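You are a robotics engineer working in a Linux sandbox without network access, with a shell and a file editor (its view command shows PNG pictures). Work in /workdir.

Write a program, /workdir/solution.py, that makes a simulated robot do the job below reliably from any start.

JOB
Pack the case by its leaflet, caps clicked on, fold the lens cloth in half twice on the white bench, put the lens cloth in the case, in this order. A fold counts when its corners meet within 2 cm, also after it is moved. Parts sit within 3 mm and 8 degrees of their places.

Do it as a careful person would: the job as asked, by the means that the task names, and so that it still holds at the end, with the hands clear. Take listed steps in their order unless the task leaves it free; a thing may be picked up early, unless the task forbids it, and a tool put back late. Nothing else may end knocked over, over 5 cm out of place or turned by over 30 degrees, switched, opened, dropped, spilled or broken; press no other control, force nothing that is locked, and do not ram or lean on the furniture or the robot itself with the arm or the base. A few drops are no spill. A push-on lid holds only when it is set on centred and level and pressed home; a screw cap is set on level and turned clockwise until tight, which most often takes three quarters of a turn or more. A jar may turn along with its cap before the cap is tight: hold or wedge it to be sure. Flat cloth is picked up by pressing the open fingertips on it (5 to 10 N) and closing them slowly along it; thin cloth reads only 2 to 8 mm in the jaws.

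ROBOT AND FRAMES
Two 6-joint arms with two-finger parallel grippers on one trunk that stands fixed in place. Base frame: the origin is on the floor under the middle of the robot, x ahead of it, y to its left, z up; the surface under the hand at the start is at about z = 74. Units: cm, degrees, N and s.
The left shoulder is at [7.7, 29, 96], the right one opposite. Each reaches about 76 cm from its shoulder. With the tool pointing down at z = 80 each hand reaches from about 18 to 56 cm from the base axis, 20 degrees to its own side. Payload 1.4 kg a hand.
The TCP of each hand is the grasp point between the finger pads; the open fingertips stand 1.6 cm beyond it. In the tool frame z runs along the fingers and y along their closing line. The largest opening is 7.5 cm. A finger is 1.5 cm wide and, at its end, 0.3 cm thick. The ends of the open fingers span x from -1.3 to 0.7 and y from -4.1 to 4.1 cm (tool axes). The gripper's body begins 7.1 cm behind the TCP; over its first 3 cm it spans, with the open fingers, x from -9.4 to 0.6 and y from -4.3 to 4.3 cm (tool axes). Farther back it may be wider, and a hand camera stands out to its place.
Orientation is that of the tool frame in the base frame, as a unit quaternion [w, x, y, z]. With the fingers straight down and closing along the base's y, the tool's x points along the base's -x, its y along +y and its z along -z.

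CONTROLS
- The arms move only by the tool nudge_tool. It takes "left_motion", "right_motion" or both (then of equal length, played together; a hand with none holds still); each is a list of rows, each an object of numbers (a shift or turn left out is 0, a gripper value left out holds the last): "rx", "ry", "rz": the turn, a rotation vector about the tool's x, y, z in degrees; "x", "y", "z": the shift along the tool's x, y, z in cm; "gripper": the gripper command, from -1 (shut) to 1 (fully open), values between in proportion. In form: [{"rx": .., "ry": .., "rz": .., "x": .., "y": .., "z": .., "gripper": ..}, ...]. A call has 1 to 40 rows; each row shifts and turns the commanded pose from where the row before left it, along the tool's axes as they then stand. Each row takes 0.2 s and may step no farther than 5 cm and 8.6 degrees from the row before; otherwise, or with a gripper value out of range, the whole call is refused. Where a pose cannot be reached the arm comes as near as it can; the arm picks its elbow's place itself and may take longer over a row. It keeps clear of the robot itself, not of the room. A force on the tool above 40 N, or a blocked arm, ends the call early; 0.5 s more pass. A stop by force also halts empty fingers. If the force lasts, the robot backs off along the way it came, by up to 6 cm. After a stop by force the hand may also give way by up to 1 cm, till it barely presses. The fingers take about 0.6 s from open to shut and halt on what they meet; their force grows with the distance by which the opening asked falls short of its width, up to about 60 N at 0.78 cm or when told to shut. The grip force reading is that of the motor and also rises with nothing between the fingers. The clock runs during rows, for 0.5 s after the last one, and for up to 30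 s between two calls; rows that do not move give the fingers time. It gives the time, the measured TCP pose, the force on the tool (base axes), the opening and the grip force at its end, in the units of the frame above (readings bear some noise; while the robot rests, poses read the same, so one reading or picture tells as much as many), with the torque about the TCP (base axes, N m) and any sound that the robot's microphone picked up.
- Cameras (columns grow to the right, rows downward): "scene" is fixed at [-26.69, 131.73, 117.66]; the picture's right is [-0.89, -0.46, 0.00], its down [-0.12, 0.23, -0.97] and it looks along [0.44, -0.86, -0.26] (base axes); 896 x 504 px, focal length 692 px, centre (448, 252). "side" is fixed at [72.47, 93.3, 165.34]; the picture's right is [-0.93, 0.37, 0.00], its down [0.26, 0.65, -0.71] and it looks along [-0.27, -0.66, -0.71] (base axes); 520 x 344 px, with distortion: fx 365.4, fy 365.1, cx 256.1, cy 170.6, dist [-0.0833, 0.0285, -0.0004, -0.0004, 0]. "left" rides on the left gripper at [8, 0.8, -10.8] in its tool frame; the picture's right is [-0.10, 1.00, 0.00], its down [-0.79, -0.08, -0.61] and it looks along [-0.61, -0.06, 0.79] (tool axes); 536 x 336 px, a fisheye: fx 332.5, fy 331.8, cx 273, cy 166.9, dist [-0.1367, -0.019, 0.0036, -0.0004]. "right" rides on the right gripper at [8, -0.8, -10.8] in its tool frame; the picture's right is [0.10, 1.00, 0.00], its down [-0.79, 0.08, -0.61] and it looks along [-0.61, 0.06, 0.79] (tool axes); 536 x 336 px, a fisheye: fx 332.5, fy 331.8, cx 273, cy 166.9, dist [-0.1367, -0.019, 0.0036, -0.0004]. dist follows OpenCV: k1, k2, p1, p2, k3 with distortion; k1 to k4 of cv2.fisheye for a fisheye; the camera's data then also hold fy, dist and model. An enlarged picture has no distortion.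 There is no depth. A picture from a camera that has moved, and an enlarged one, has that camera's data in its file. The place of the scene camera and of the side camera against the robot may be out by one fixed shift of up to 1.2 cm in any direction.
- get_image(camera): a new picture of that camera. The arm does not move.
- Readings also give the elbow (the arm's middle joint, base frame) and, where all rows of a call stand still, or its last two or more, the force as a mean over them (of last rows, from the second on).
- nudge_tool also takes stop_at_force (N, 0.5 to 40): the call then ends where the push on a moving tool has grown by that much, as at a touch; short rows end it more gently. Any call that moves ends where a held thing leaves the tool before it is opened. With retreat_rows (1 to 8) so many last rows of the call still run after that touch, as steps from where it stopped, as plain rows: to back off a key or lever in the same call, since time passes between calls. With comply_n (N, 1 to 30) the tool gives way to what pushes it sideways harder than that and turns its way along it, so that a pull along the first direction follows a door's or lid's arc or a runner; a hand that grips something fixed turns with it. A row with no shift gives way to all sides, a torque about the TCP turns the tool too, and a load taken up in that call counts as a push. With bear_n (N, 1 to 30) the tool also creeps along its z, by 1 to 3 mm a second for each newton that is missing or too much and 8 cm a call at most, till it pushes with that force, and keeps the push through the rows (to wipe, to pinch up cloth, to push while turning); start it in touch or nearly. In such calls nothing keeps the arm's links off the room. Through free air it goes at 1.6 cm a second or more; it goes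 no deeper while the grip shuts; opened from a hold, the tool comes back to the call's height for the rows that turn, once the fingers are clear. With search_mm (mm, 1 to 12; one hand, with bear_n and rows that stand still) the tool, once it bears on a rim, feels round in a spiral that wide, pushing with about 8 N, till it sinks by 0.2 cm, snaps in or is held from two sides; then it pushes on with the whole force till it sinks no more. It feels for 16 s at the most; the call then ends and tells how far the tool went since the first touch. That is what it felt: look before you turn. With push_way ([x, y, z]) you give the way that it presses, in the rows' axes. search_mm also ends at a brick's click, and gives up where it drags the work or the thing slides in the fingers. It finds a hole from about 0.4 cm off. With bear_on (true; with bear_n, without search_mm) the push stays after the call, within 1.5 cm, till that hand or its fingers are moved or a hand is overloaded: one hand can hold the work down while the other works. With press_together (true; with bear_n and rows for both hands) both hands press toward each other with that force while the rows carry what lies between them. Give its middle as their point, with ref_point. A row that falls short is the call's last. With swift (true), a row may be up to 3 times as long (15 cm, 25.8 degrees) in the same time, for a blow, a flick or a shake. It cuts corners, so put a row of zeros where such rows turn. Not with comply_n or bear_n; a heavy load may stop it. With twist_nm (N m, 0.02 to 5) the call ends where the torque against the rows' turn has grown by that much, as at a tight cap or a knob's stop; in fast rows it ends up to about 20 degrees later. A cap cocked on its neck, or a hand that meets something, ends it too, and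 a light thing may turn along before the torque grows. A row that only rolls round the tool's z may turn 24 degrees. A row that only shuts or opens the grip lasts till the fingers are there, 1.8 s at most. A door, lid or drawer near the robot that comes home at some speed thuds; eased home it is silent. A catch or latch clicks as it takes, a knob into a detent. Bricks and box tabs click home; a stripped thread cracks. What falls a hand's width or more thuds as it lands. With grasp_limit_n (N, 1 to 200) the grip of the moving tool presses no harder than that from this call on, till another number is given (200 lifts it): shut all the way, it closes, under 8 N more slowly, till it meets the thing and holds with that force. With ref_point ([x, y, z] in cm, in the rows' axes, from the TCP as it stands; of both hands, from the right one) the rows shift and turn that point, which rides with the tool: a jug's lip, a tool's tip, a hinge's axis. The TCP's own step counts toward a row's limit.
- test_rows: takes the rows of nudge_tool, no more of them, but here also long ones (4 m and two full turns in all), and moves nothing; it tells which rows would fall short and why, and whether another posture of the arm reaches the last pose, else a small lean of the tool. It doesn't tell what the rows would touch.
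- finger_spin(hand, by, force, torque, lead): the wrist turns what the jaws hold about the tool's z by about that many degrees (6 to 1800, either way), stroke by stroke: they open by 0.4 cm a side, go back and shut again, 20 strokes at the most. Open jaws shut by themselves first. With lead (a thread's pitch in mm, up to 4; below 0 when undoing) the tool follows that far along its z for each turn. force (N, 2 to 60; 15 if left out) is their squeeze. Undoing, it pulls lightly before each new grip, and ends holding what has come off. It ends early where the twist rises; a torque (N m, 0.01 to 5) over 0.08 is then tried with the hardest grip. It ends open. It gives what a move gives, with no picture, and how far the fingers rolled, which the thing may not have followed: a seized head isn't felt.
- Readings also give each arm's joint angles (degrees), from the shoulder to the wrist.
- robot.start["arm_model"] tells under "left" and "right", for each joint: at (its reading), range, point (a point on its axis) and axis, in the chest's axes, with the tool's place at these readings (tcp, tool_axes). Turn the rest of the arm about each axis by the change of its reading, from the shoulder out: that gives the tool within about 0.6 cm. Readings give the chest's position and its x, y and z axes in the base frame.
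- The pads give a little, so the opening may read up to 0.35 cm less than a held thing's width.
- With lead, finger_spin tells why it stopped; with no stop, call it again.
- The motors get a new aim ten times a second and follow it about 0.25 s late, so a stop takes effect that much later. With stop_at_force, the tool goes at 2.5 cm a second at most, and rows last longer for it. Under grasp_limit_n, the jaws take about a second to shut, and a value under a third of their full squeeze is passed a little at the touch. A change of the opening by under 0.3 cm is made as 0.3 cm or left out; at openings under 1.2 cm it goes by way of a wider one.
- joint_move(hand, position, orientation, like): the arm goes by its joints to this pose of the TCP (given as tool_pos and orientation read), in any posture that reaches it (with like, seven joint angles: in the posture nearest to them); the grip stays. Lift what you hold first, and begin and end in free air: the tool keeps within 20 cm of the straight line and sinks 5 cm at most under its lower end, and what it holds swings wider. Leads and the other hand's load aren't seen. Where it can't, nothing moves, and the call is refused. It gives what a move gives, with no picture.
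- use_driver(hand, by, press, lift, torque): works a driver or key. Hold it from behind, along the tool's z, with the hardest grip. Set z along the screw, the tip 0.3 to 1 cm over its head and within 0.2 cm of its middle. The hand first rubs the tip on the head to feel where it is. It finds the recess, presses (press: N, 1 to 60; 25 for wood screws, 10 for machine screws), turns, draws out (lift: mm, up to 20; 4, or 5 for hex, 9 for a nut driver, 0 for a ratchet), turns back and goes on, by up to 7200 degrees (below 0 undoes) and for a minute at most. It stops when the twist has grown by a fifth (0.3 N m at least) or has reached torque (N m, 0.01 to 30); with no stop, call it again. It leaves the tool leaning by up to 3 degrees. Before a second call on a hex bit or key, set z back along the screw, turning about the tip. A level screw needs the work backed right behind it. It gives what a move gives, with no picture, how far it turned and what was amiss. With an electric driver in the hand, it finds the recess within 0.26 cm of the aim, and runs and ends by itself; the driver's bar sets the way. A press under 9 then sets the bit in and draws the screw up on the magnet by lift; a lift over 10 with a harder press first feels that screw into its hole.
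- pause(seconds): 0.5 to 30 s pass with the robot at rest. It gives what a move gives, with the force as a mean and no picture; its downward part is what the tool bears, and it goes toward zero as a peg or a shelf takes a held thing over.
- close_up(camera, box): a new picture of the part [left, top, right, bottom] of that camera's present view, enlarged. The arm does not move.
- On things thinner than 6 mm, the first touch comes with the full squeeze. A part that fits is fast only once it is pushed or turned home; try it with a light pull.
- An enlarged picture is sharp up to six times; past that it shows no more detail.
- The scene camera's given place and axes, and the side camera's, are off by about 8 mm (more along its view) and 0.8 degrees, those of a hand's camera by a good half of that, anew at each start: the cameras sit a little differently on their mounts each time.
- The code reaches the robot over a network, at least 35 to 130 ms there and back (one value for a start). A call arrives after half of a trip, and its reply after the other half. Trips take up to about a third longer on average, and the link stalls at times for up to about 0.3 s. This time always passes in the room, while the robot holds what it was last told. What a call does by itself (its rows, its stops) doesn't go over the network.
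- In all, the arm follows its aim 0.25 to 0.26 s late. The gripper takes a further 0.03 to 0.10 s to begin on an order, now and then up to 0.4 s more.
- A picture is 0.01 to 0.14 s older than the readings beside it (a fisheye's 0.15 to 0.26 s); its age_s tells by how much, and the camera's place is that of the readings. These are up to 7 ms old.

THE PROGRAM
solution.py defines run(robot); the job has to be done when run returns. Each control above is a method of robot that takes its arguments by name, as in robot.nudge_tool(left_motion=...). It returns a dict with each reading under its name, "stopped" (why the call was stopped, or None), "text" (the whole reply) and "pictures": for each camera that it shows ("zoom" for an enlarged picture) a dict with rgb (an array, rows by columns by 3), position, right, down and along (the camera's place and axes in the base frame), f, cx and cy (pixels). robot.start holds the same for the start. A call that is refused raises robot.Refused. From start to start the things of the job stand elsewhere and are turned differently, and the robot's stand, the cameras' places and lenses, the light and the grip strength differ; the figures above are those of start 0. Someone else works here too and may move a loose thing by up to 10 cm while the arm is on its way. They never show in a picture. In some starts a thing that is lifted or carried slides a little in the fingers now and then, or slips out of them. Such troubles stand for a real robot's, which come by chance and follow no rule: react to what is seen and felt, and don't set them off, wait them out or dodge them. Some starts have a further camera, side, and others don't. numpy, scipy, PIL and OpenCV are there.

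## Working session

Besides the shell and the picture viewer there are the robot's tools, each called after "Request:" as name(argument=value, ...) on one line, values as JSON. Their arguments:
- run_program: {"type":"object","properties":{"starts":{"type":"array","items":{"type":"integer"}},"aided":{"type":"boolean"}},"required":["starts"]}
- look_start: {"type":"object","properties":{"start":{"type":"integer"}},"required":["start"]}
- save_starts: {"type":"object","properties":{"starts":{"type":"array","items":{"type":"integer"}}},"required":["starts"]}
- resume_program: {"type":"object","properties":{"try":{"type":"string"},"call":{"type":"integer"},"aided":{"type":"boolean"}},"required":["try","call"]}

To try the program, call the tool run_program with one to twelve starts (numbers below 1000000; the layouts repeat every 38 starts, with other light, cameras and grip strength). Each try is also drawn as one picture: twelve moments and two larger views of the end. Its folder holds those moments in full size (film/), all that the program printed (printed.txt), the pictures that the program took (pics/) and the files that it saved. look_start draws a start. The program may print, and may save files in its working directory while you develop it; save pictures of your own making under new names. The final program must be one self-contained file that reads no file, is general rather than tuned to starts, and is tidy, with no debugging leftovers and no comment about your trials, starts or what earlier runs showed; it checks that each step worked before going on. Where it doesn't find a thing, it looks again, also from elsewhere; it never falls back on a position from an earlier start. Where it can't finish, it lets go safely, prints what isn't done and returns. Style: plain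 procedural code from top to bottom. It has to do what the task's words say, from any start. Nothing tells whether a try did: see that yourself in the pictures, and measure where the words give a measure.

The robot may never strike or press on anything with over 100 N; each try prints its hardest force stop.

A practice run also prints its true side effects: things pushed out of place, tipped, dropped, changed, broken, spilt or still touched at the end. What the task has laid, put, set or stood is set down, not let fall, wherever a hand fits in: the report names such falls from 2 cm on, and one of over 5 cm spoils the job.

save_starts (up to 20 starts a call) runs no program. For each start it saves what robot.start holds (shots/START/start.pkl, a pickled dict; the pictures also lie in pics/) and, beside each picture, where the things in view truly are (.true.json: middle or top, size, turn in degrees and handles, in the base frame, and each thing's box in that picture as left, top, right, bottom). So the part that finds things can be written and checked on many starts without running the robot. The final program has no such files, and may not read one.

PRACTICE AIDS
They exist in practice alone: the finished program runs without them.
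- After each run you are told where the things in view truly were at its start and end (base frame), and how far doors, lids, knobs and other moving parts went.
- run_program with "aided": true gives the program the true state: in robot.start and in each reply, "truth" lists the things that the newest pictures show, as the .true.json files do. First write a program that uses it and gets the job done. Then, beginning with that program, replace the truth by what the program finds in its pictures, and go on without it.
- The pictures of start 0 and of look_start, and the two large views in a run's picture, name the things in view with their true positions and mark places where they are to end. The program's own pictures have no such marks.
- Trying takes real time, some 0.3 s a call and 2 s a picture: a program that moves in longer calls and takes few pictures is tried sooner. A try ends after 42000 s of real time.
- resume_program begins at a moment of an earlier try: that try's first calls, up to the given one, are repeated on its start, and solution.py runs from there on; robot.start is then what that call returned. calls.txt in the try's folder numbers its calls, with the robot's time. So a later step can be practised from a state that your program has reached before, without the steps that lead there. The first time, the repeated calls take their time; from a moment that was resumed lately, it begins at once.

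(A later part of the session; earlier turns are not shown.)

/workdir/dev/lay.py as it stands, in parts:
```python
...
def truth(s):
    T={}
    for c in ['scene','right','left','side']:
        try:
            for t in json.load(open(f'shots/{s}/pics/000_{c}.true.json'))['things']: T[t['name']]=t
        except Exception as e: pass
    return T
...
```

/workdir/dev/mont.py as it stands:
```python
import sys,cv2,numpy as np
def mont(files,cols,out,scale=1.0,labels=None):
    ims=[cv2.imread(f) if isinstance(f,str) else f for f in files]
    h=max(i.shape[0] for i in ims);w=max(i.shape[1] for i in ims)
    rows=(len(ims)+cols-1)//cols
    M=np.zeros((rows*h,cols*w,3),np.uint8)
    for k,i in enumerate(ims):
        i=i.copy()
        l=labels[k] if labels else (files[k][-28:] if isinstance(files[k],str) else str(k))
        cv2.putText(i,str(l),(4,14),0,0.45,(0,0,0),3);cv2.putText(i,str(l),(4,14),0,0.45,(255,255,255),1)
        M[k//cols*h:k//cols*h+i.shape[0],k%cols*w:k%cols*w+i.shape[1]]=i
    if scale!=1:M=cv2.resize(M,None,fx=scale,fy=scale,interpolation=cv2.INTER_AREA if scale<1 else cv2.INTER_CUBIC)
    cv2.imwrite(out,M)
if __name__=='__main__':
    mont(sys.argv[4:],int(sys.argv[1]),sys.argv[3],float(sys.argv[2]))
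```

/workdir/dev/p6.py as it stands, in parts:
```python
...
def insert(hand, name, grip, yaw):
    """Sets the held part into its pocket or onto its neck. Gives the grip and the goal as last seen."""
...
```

View /workdir/v/a.png

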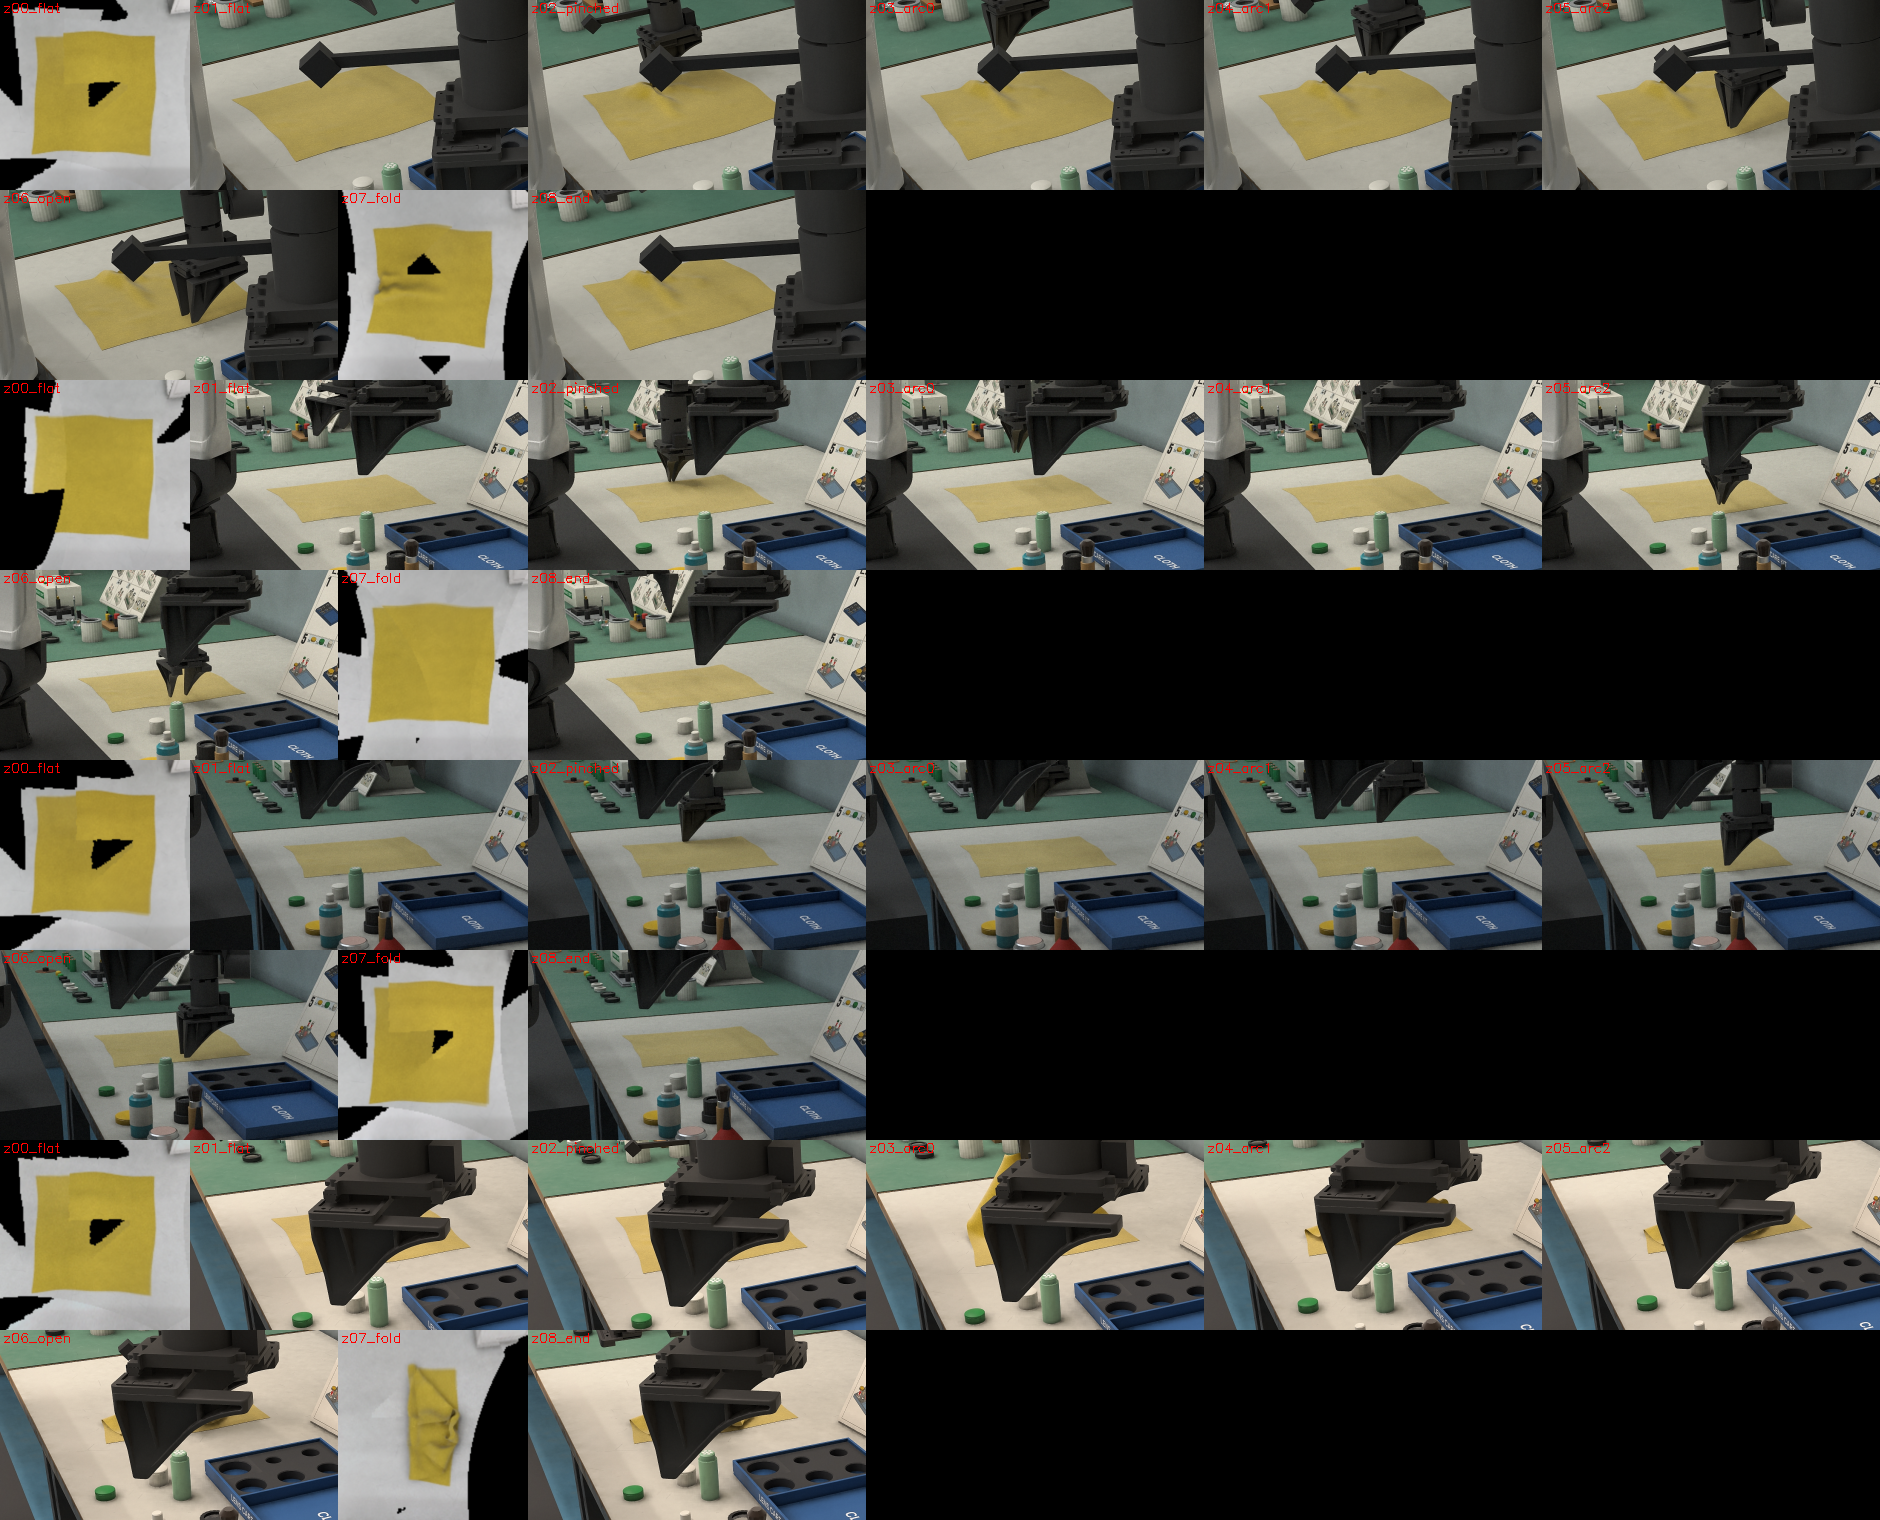

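```bash
cd /workdir/dev; cat lay.py | head -30; python3 - <<'E'
import lay,numpy as np
for s in range(38):
    t=lay.truth(s)
    if s==0: print({k:v for k,v in t.items() if k in('lens cloth','blue case','leaflet')})
    break
E
cat p5.py
```

```text
import json,glob,pickle,cv2,numpy as np
from mont import mont
def truth(s):
    T={}
    for c in ['scene','right','left','side']:
        try:
            for t in json.load(open(f'shots/{s}/pics/000_{c}.true.json'))['things']: T[t['name']]=t
        except Exception as e: pass
    return T
COL={'polish tin':(180,180,255),'eye loupe':(0,0,0),'lens brush':(30,80,140),'dust blower':(0,0,220),'swab tube':(140,220,140),'lens cleaner':(200,180,0),'cleaner cap':(150,150,150),'swab cap':(0,150,0),'polish cap':(0,200,240)}
if __name__=='__main__':
    ims=[]
    for s in range(38):
        T=truth(s)
        im=np.full((240,390,3),255,np.uint8)
        P=lambda x,y:(int(195-y*3),int(260-x*3))
        for n,t in T.items():
            if n in COL: cv2.circle(im,P(*t['centre'][:2]),int(t['size'][0]*1.5),COL[n],-1)
        c=T['blue case']['centre'];cv2.rectangle(im,P(c[0]-9.7,c[1]-16.1),P(c[0]+9.7,c[1]+16.1),(200,0,0),1)
        cv2.polylines(im,[np.array([P(*p[:2]) for p in T['lens cloth']['corners']])],True,(0,180,220),1)
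        c=T['white bench']['top'];cv2.rectangle(im,P(c[0]-34,c[1]-59.5),P(c[0]+34,c[1]+59.5),(100,100,100),1)
        if 'leaflet' in T:
            c=T['leaflet']['centre'];cv2.rectangle(im,P(c[0]-9.6,c[1]-21),P(c[0]+9.6,c[1]+21),(100,0,100),1)
        for y in (29,-29): cv2.circle(im,P(7.7,y),4,(0,0,0),-1)
        cv2.rectangle(im,(0,0),(389,239),(0,0,0),1)
        ims.append(im)
        print(s,T['blue case']['centre'],T['blue case']['yaw'],T['white bench']['top'],T['white bench']['yaw'],T.get('leaflet',{}).get('centre'),T.get('leaflet',{}).get('yaw'),len(T),[n for n in COL if n not in T])
    mont(ims,5,'v/lay.png')
{}
# ---------------------------------------------------------------- packing

ORDER = ('loupe', 'tin', 'blower', 'brush', 'cleaner', 'swab tube', 'tin cap', 'swab cap', 'cleaner cap')
# For each cap: the part it closes, the height of its seat on that part and the height of the neck's top.
CAP = {'tin cap': ('tin', 2.37, 3.2), 'swab cap': ('swab tube', 5.92, 6.86), 'cleaner cap': ('cleaner', 6.04, 7.04)}
# For each part: the radius where it is held, heights of the fingertips over its foot, and the squeeze (N).
HOLD = {'loupe': (1.8, (2.1,), 20), 'tin': (2.3, (1.55,), 20), 'blower': (2.25, (2.3, 3.0), 8),
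        'brush': (1.1, (2.4, 3.2), 15), 'cleaner': (1.68, (3.0, 4.3), 20), 'swab tube': (1.28, (3.2, 4.5), 12),
        'tin cap': (2.4, (.25,), 12), 'swab cap': (1.39, (.3,), 12), 'cleaner cap': (1.44, (.6, 1.3), 12)}
PITCHES = (-10, 0, 10, 20, 28, 35, 41, 46, 50, 54)
YAWS = np.arange(-130, 131, 10)


def height_of(name):
    return SHAPE[name][:, 0].max()


def goal_of(name):
    """Where a part belongs."""
    if name in CAP:
        return W['scene'][CAP[name][0]] @ shift(z=CAP[name][1])
    return W['scene']['case'] @ shift(*POCKET[name][:2], CASE_FLOOR)


def hold_of(name, tip, pitch):
    """The tool's pose in the frame of a part that it holds with its fingertips at this height."""
    s, c = np.sin(np.radians(pitch)), np.cos(np.radians(pitch))
    return tool([-(.9 if name in CAP or name == 'tin' else .5) * s, 0, tip + 1.6 * c + .75 * abs(s)], 0, pitch)


def hold_costs(hand, name, hold, places, spare):
    """For each place the cost of the best yaw at which the hand can hold the part there, and that yaw."""
    poses = np.array([shift(*p) for p in places])[:, None] @ np.array([twist([0, 0, 0, 0, 0, y]) @ hold for y in YAWS])
    room = np.minimum(joint_room(hand, poses), joint_room(hand, shift(z=4) @ poses) + 2)
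    cost = np.where(room > 0, .6 * np.exp(-room / 3) + .001 * abs(joints_for(hand, poses)[..., 5]), np.inf)
    fine = np.isfinite(cost)
    if fine.any():
        cost[fine] += crowding(placed_points(poses[fine], hand_points(2 * HOLD[name][0] + spare)), [name])
    return cost.min(1), YAWS[cost.argmin(1)]


def plan_move(name, goal):
    """The hand, its hold, the yaws at both ends and the place to go to: the goal, or a stop on the way to it."""
    holds = [(hand, hold_of(name, tip, pitch), .05 * (hand != W['active']) + (pitch - 12) ** 2 / 5000)
             for hand in SIDE for tip in HOLD[name][1] for pitch in PITCHES]
    start, extra = W['scene'][name][:3, 3], np.array([h[2] for h in holds])

    def costs(places, spare):
        return np.array([hold_costs(hand, name, hold, places, spare) for hand, hold, _ in holds]).transpose(1, 0, 2)

    (leave, leave_yaw), (arrive, arrive_yaw) = costs([start], 1.6)[..., 0], costs([goal[:3, 3]], .7)[..., 0]
    i = (leave + arrive + extra).argmin()
    excess = leave[i] + arrive[i] - leave.min() - arrive.min() if np.isfinite(leave[i] + arrive[i]) else np.inf
    if excess > .6:
        stops = apply(W['scene']['case'], grid_points(np.arange(-26, 7, 4), np.arange(-30, 27, 4), 0))
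        stops = stops[(floor_under(stops, 5.5, [name]) == BENCH) & (norm(stops - start) > 2) & ~on_cloth(stops, 3)]
        pause, pause_yaw = costs(stops, 1.6)
        first, second = pause + (leave + extra)[:, None], pause + (arrive + extra)[:, None]
        k = (first.min(0) + second.min(0)).argmin()
        j, last = first[:, k].argmin(), second[:, k].argmin()
        if max(leave[j], pause[j, k]) + max(arrive[last], pause[last, k]) + .3 < leave[i] + arrive[i]:
            return holds[j][0], holds[j][1], leave_yaw[j], pause_yaw[j, k], shift(*stops[k])
    if not leave[i] + arrive[i] < 8:
        raise Trouble('no hand can bring the %s to its place' % name)
    W['dbg'] = leave[i], arrive[i], excess
    return holds[i][0], holds[i][1], leave_yaw[i], arrive_yaw[i], goal


def on_cloth(points, margin):
    return np.zeros(len(points), bool)
```

```bash
cd /workdir; python3 - <<'E'
import sys;sys.path.insert(0,'dev')
import lay,numpy as np
for s in range(38):
    t=lay.truth(s);c=t['blue case']['centre'];k=np.array(t['lens cloth']['corners'])[:,:2];m=k.mean(0)
    d=k[1]-k[0];a=(np.degrees(np.arctan2(d[1],d[0]))+45)%90-45
    print(s,(round(c[0]),round(c[1],1)),m.round().astype(int).tolist(),int(a),end=' | ')
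print(t['lens cloth'])
E
ls runs/023_start118/pics | tail -12
```

```text
0 (58, -14.5) [58, 27] 9 | 1 (58, -9.5) [51, 36] 28 | 2 (48, -14.5) [42, 28] 20 | 3 (53, -14.5) [47, 30] 9 | 4 (53, -19.5) [47, 26] -2 | 5 (53, -14.5) [48, 28] 3 | 6 (63, -14.5) [54, 26] 5 | 7 (58, -29.5) [51, 13] -9 | 8 (58, -9.5) [54, 34] 10 | 9 (58, -19.5) [46, 23] 6 | 10 (63, -9.5) [61, 32] 3 | 11 (53, -24.5) [51, 21] -11 | 12 (58, -14.5) [52, 26] 10 | 13 (58, -9.5) [52, 35] 0 | 14 (63, -14.5) [58, 29] -7 | 15 (58, -19.5) [58, 22] 8 | 16 (53, -24.5) [44, 20] 6 | 17 (48, -14.5) [46, 23] 4 | 18 (58, -19.5) [55, 24] 6 | 19 (48, -19.5) [42, 21] 7 | 20 (53, -19.5) [51, 20] 2 | 21 (48, -19.5) [46, 22] 11 | 22 (53, -24.5) [45, 17] 14 | 23 (58, -14.5) [51, 28] -16 | 24 (53, -9.5) [45, 34] 5 | 25 (63, -14.5) [56, 27] 15 | 26 (48, -29.5) [45, 15] 11 | 27 (53, -9.5) [48, 35] 0 | 28 (48, -24.5) [37, 15] 9 | 29 (48, -9.5) [44, 26] -7 | 30 (53, -24.5) [46, 16] 20 | 31 (63, -29.5) [61, 11] 3 | 32 (63, -14.5) [58, 31] -3 | 33 (58, -24.5) [48, 19] 15 | 34 (58, -19.5) [55, 22] -3 | 35 (53, -19.5) [53, 22] 9 | 36 (53, -19.5) [47, 22] 6 | 37 (48, -24.5) [41, 21] -14 | {'name': 'lens cloth', 'centre': [40.9, 20.4, 74.0], 'corners': [[57.5, 31.0, 74.1], [30.1, 38.1, 74.1], [23.5, 10.7, 74.1], [51.0, 3.6, 74.1]], 'top_z': 74.2, 'own_corners': [[30.1, 38.1, 74.1], [23.5, 10.7, 74.1], [51.0, 3.6, 74.1], [57.5, 31.0, 74.1]], 'lies_open': 1.0, 'box': [163, 118, 234, 161]}
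071_zoom.json
071_zoom.png
075_left.json
075_left.png
078_left.json
078_left.png
080_left.json
080_left.png
081_scene.json
081_scene.png
082_zoom.json
082_zoom.png
```

```bash
cd /workdir; python3 - <<'E'
import cv2,numpy as np
a=[cv2.imread(f'runs/023_start118/pics/{n}_left.png') for n in('075','078')]
cv2.imwrite('v/a.png',np.hstack([cv2.resize(i,None,fx=1.5,fy=1.5,interpolation=cv2.INTER_CUBIC) for i in a]))
E
```

```text
(no output)
```

View /workdir/v/a.png

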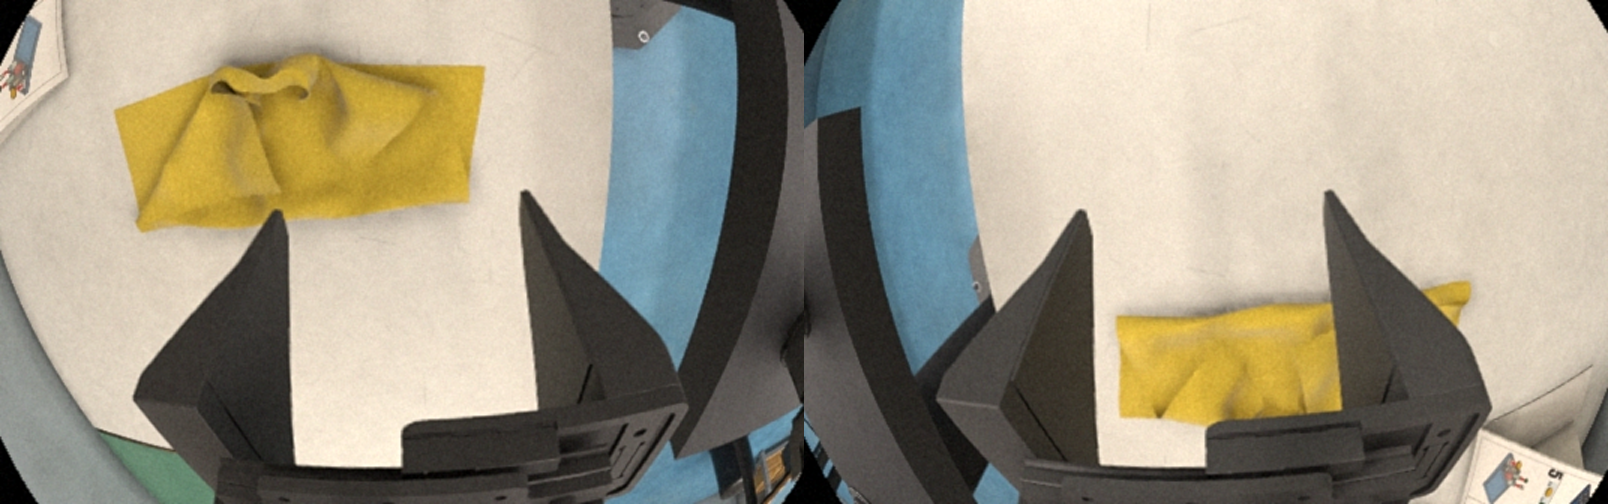

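```bash
cd /workdir/dev; cat ed.py; grep -n "send(\|follow(" p*.py dbg.py mock.py | cut -c1-150; cat mock.py | head -70; sed -n 1,75p p2.py
```

```text
import sys
class F:
    def __init__(s,p): s.p='/workdir/dev/'+p;s.t=open(s.p).read()
    def rep(s,a,b):
        assert s.t.count(a)==1,(s.t.count(a),a)
        s.t=s.t.replace(a,b);open(s.p,'w').write(s.t)
    def fn(s,name,new):
        a=s.t.index('def %s('%name);b=s.t.find('\n\n\n',a);b=len(s.t) if b<0 else b
        s.t=s.t[:a]+new.strip('\n')+(s.t[b:] or '\n');open(s.p,'w').write(s.t)
    def add(s,new): s.t=s.t.rstrip('\n')+'\n\n\n'+new.strip('\n')+'\n\n\n';open(s.p,'w').write(s.t)
p3.py:20:def send(hand, angles, widths=None):
p3.py:64:def follow(hand, poses, width=None):
p3.py:68:    return send(hand, q[1:] + lead, None if width is None else [width] * len(poses))
p3.py:72:    return follow(hand, path_to(tool_now(hand), T, step, 2.5 * step), width)
p3.py:77:    return send(hand, [joints_for(hand, W['command'][hand])] * len(widths), widths)
p3.py:105:        if not send(hand, [q + step + W['sag'][hand] + np.sign(step) * (SLACK + extra)]):
p3.py:231:    if not follow(hand, poses, width):
p6.py:111:    return send(hand, [start + (end - start) * k for k in (.34, .67, 1, 1)])
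dbg.py:22:def send(hand,*a,**k):
dbg.py:23:    ok=_send(hand,*a,**k);next(c for c in CALLS[::-1] if c)['cmd']=(hand,joints_for(hand,W['command'][hand]),who());return ok
"""kinematic stand-in for the robot, to catch crashes offline: python3 mock.py layout [file]"""
import sys,os,pickle,time,numpy as np,cv2
os.chdir('/workdir');sys.path.insert(0,'dev')
from lay import truth
M={};exec(open('dev/p1.py').read()+open('dev/p2.py').read(),M);globals().update({k:v for k,v in M.items() if k[0]!='_'})
NAMES={'polish tin':'tin','eye loupe':'loupe','lens brush':'brush','dust blower':'blower','swab tube':'swab tube','lens cleaner':'cleaner','cleaner cap':'cleaner cap','swab cap':'swab cap','polish cap':'tin cap','blue case':'case'}
class Robot:
    class Refused(Exception): pass
    def __init__(s,lay):
        s.T=truth(lay);s.scene={NAMES[n]:shift(t['centre'][0],t['centre'][1],74) for n,t in s.T.items() if n in NAMES}
        s.cmd={h:tool([30.6,12.9*SIDE[h],95.9]) for h in SIDE};s.q={h:joints_for(h,s.cmd[h]) for h in SIDE};s.w={h:7.5 for h in SIDE};s.t=0;s.held={};s.n=0
        s.start=s.reply();s.start['truth']=list(s.T.values())
    def reply(s,text=''):
        r={'stopped':None,'text':text,'time_s':s.t}
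        for h in SIDE:
            T=forward(h,s.q[h]);r.update({h+'_tool_pos':T[:3,3],h+'_orientation':np.roll(Rotation.from_matrix(T[:3,:3]).as_quat(),1),h+'_width':s.w[h],h+'_joint angles':np.insert(s.q[h],2,0),h+'_wrist_force':np.zeros(3),h+'_gripper_force':0,h+'_moment':np.zeros(3)})
        return r
    def floor(s,n,P):
        c=apply(inv(s.scene['case']),P[:3,3])
        if n+' cap' not in SHAPE and n not in POCKET:
            b={'tin cap':'tin','swab cap':'swab tube','cleaner cap':'cleaner'}[n]
            if norm(s.scene[b][:2,3]-P[:2,3])<1: return s.scene[b][2,3]+{'tin':2.4,'swab tube':5.9,'cleaner':6.0}[b]
        if (abs(c[:2])<CASE_HALF).all(): return 74+(CASE_FLOOR if n in POCKET and norm(c[:2]-POCKET[n][:2])<.3 else FOAM_TOP)
        return 74
    def step(s,h,g=None):
        q=joints_for(h,s.cmd[h])
        if not np.isfinite(q).all(): print('MOCK unreachable',h,s.cmd[h][:3,3]);return
        d=np.array([.15,.9,.3,.45,.45,.4]);q=q-[0,-.15,0,0,0,0];s.q[h]=np.clip(np.clip(s.q[h],q-d,q+d),*LIMITS.T);T=forward(h,s.q[h])
        if h in s.held:
            n,G=s.held[h];P=T@G;f=s.floor(n,P)
            if P[2,3]<f:
                T=shift(0,0,f-P[2,3])@T;s.q[h]=joints_for(h,T)
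            s.scene[n]=T@G
        if g is not None:
            w=(g+1)*3.75;s.w[h]=w
            for n in SHAPE:
                p=apply(inv(s.scene[n]),apply(T,[0,0,.8]));R=SHAPE[n][:,1].max()
                if norm(p[:2])<1.2 and -.3<p[2]<SHAPE[n][:,0].max()+.3 and (h not in s.held or s.held[h][0]==n):
                    if w<2*R:
                        s.w[h]=2*R-.1
                        if h not in s.held: G=inv(T)@s.scene[n];G[1,3]=0;s.held[h]=(n,G)
                    elif h in s.held: del s.held[h];P=s.scene[n];s.scene[n]=shift(P[0,3],P[1,3],s.floor(n,P))
    def nudge_tool(s,left_motion=None,right_motion=None,**k):
        s.n+=1
        for h,rows in (('left',left_motion),('right',right_motion)):
            assert rows is None or 0<len(rows)<=40
            for r in rows or []:
                v=np.array([r.get(a,0) for a in ('x','y','z','rx','ry','rz')]);assert norm(v[:3])<=5 and norm(v[3:])<=8.6,v
                s.cmd[h]=s.cmd[h]@twist(v);s.step(h,r.get('gripper'));s.t+=.2
        s.t+=.6;return s.reply('heard: snap' if any('cap' in n and s.scene[n][2,3]<s.floor(n,s.scene[n])+.02 and s.scene[n][2,3]>76 for n,_ in s.held.values()) else '')
    def pause(s,seconds): s.t+=seconds;return s.reply()
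    def joint_move(s,hand,position,orientation):
        s.cmd[hand]=pose(Rotation.from_quat(np.roll(orientation,-1)).as_matrix(),position);s.step(hand);s.t+=1;return s.reply()
    def cam(s,h):
        z=unit(np.array([-.61,-.06*SIDE[h],.79]));x=unit(np.cross([-.79,-.08*SIDE[h],-.61],z));T=forward(h,s.q[h])
        return {'tool':T,'camera':T@pose(np.array([x,np.cross(z,x),z]).T,[8,.8*SIDE[h],-10.8]),'opening':s.w[h],'f':np.array([332.5,332.5]),'centre':np.array([273,167.]),'dist':np.array([-.1367,-.019,.0036,-.0004]),'image':np.zeros((336,536,3))}
    def draw(s,v):
        v['hulls']=[ConvexHull([[x,k*(v['opening']/2+y),z] for z,xs,ys in ((1.55,(.65,-.8),(0,.3)),(-7.1,(.7,-9.4),(0,2.2))) for x in xs for y in ys]).equations for k in (1,-1)]
        h,w=v['image'].shape[:2];U=np.mgrid[:h,:w][::-1].reshape(2,-1).T.astype(float);i,c=expect(v,U,s.scene)
        d=rays(v,U);o=v['camera'][:3,3];P=o+d*((74-o[2])/d[:,2:]);C=np.array(s.T['lens cloth']['corners'])[:,:2]
        ins=np.array([np.cross(C[j]-C[j-1],P[:,:2]-C[j-1]) for j in range(4)]);c[(i==-1)&((ins>0).all(0)|(ins<0).all(0))]=COLOUR['cloth']
        c[(i==-1)&(P[:,0]<s.scene['case'][0,3]-31)]=(.3,.6,.8);c[i==-2]=.22
        T=v['camera'];p={'rgb':cv2.GaussianBlur((c.reshape(h,w,3)*170+np.random.randn(h,w,3)*3).clip(0,255),(0,0),.7).astype(np.uint8),'position':T[:3,3],'right':T[:3,0],'down':T[:3,1],'along':T[:3,2],'f':v['f'][0],'cx':v['centre'][0],'cy':v['centre'][1]}
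        if v['dist'] is not None: p.update(model='fisheye',dist=v['dist'],fy=v['f'][1])
        return p
    def get_image(s,camera): return {'pictures':{camera:s.draw(s.cam(camera))} if camera in SIDE else {},'truth':[]}
    def close_up(s,camera,box):
        v=s.cam(camera);assert 0<=box[0]<box[2]<=536 and 0<=box[1]<box[3]<=336,box
        z=rays(v,np.array([(box[0]+box[2])/2,(box[1]+box[3])/2]));x=unit(np.cross(v['camera'][:3,1],z));v['camera'][:3,:3]=np.array([x,np.cross(z,x),z]).T
        v.update(dist=None,f=np.full(2,332.*300/(box[2]-box[0])),centre=np.full(2,150.),image=np.zeros((300,300,3)));return {'pictures':{'zoom':s.draw(v)}}
# ---------------------------------------------------------------- pictures

def make_view(hand, picture, white=None):
    """A hand camera's picture in bench-white units, with its optics and the arm's state."""
    rgb = picture['rgb'].astype(np.float32)
    if white is None:
        top = rgb.max(2)
        pale = (rgb.min(2) > .6 * top) & (top > 40)
        white = np.median(rgb[pale & (top >= np.percentile(top[pale], 60))], 0) if pale.any() else np.full(3, 160.)
    axes = Rotation.from_matrix(np.array([picture['right'], picture['down'], picture['along']]).T).as_matrix()
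    view = {'hand': hand, 'image': rgb / np.float32(white), 'white': white, 'q': read_joints(hand),
            'steer': steering(hand, read_joints(hand)), 'opening': opening(hand),
            'given': inv(read_pose(hand)) @ pose(axes, picture['position']),
            'f': np.array([picture['f'], picture.get('fy', picture['f'])]),
            'centre': np.array([picture['cx'], picture['cy']]),
            'dist': picture['dist'] if picture.get('model') == 'fisheye' else None}
    place_view(view)
    return view


def place_view(view):
    """Sets the view's tool and camera pose by the present calibration."""
    view['tool'] = forward(view['hand'], view['q'] + joint_error(view['hand'], view['steer']))
    view['camera'] = view['tool'] @ W['mount'][view['hand']] @ view['given']


def lens(view, angle):
    if view['dist'] is None:
        return np.tan(np.minimum(angle, 1.45))
    k, t = view['dist'], np.minimum(angle, 1.2)
    t2 = t * t
    return t * (1 + t2 * (k[0] + t2 * (k[1] + t2 * (k[2] + t2 * k[3]))))


def project(view, points):
    v = apply(inv(view['camera']), points)
    r = np.hypot(v[..., 0], v[..., 1]) + 1e-9
    return view['centre'] + view['f'] * v[..., :2] * (lens(view, np.arctan2(r, v[..., 2])) / r)[..., None]


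def rays(view, pixels):
    n = (pixels - view['centre']) / view['f']
    table = np.linspace(0, 1.2, 600)
    angle = np.interp(norm(n), lens(view, table), table)[..., None]
    return np.concatenate([unit(n) * np.sin(angle), np.cos(angle)], -1) @ view['camera'][:3, :3].T


def in_picture(view, pixels):
    h, w = view['image'].shape[:2]
    ok = (pixels[..., 0] > 3) & (pixels[..., 0] < w - 4) & (pixels[..., 1] > 3) & (pixels[..., 1] < h - 4)
    return ok if view['dist'] is None else ok & (norm((pixels - view['centre']) / view['f']) < .83)


def sample(image, pixels):
    """The image's values at an array of pixels of any shape."""
    flat = pixels.reshape(-1, 2).astype(np.float32)
    grid = np.pad(flat, ((0, 1024 - len(flat) % 1024), (0, 0))).reshape(-1, 1024, 2)
    values = cv2.remap(image, grid[..., 0], grid[..., 1], cv2.INTER_LINEAR, borderMode=cv2.BORDER_REPLICATE)
    return values.reshape((-1,) + image.shape[2:])[:len(flat)].reshape(pixels.shape[:-1] + image.shape[2:])


def likeness(seen, colour, spread=.09):
    """How well seen colours match a colour, from 0 to 1, allowing for shade."""
    colour = np.asarray(colour, np.float32)
    shade = np.clip((seen * colour).sum(-1) / (colour * colour).sum(-1), .5, 1.25)[..., None]
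    return np.exp(-.5 * ((seen / shade - colour) ** 2).sum(-1) / spread ** 2 / 2)


# ---------------------------------------------------------------- what the cameras should see

def hit_convex(origin, directions, planes):
    """Distance along each ray to a convex body given by its planes (normal, offset)."""
    slope = directions @ planes[:, :3].T
    t = -(planes[:, :3] @ origin + planes[:, 3]) / np.where(abs(slope) < 1e-9, 1e-9, slope)
    enter, leave = np.where(slope < 0, t, 0).max(-1), np.where(slope >= 0, t, np.inf).min(-1)
```

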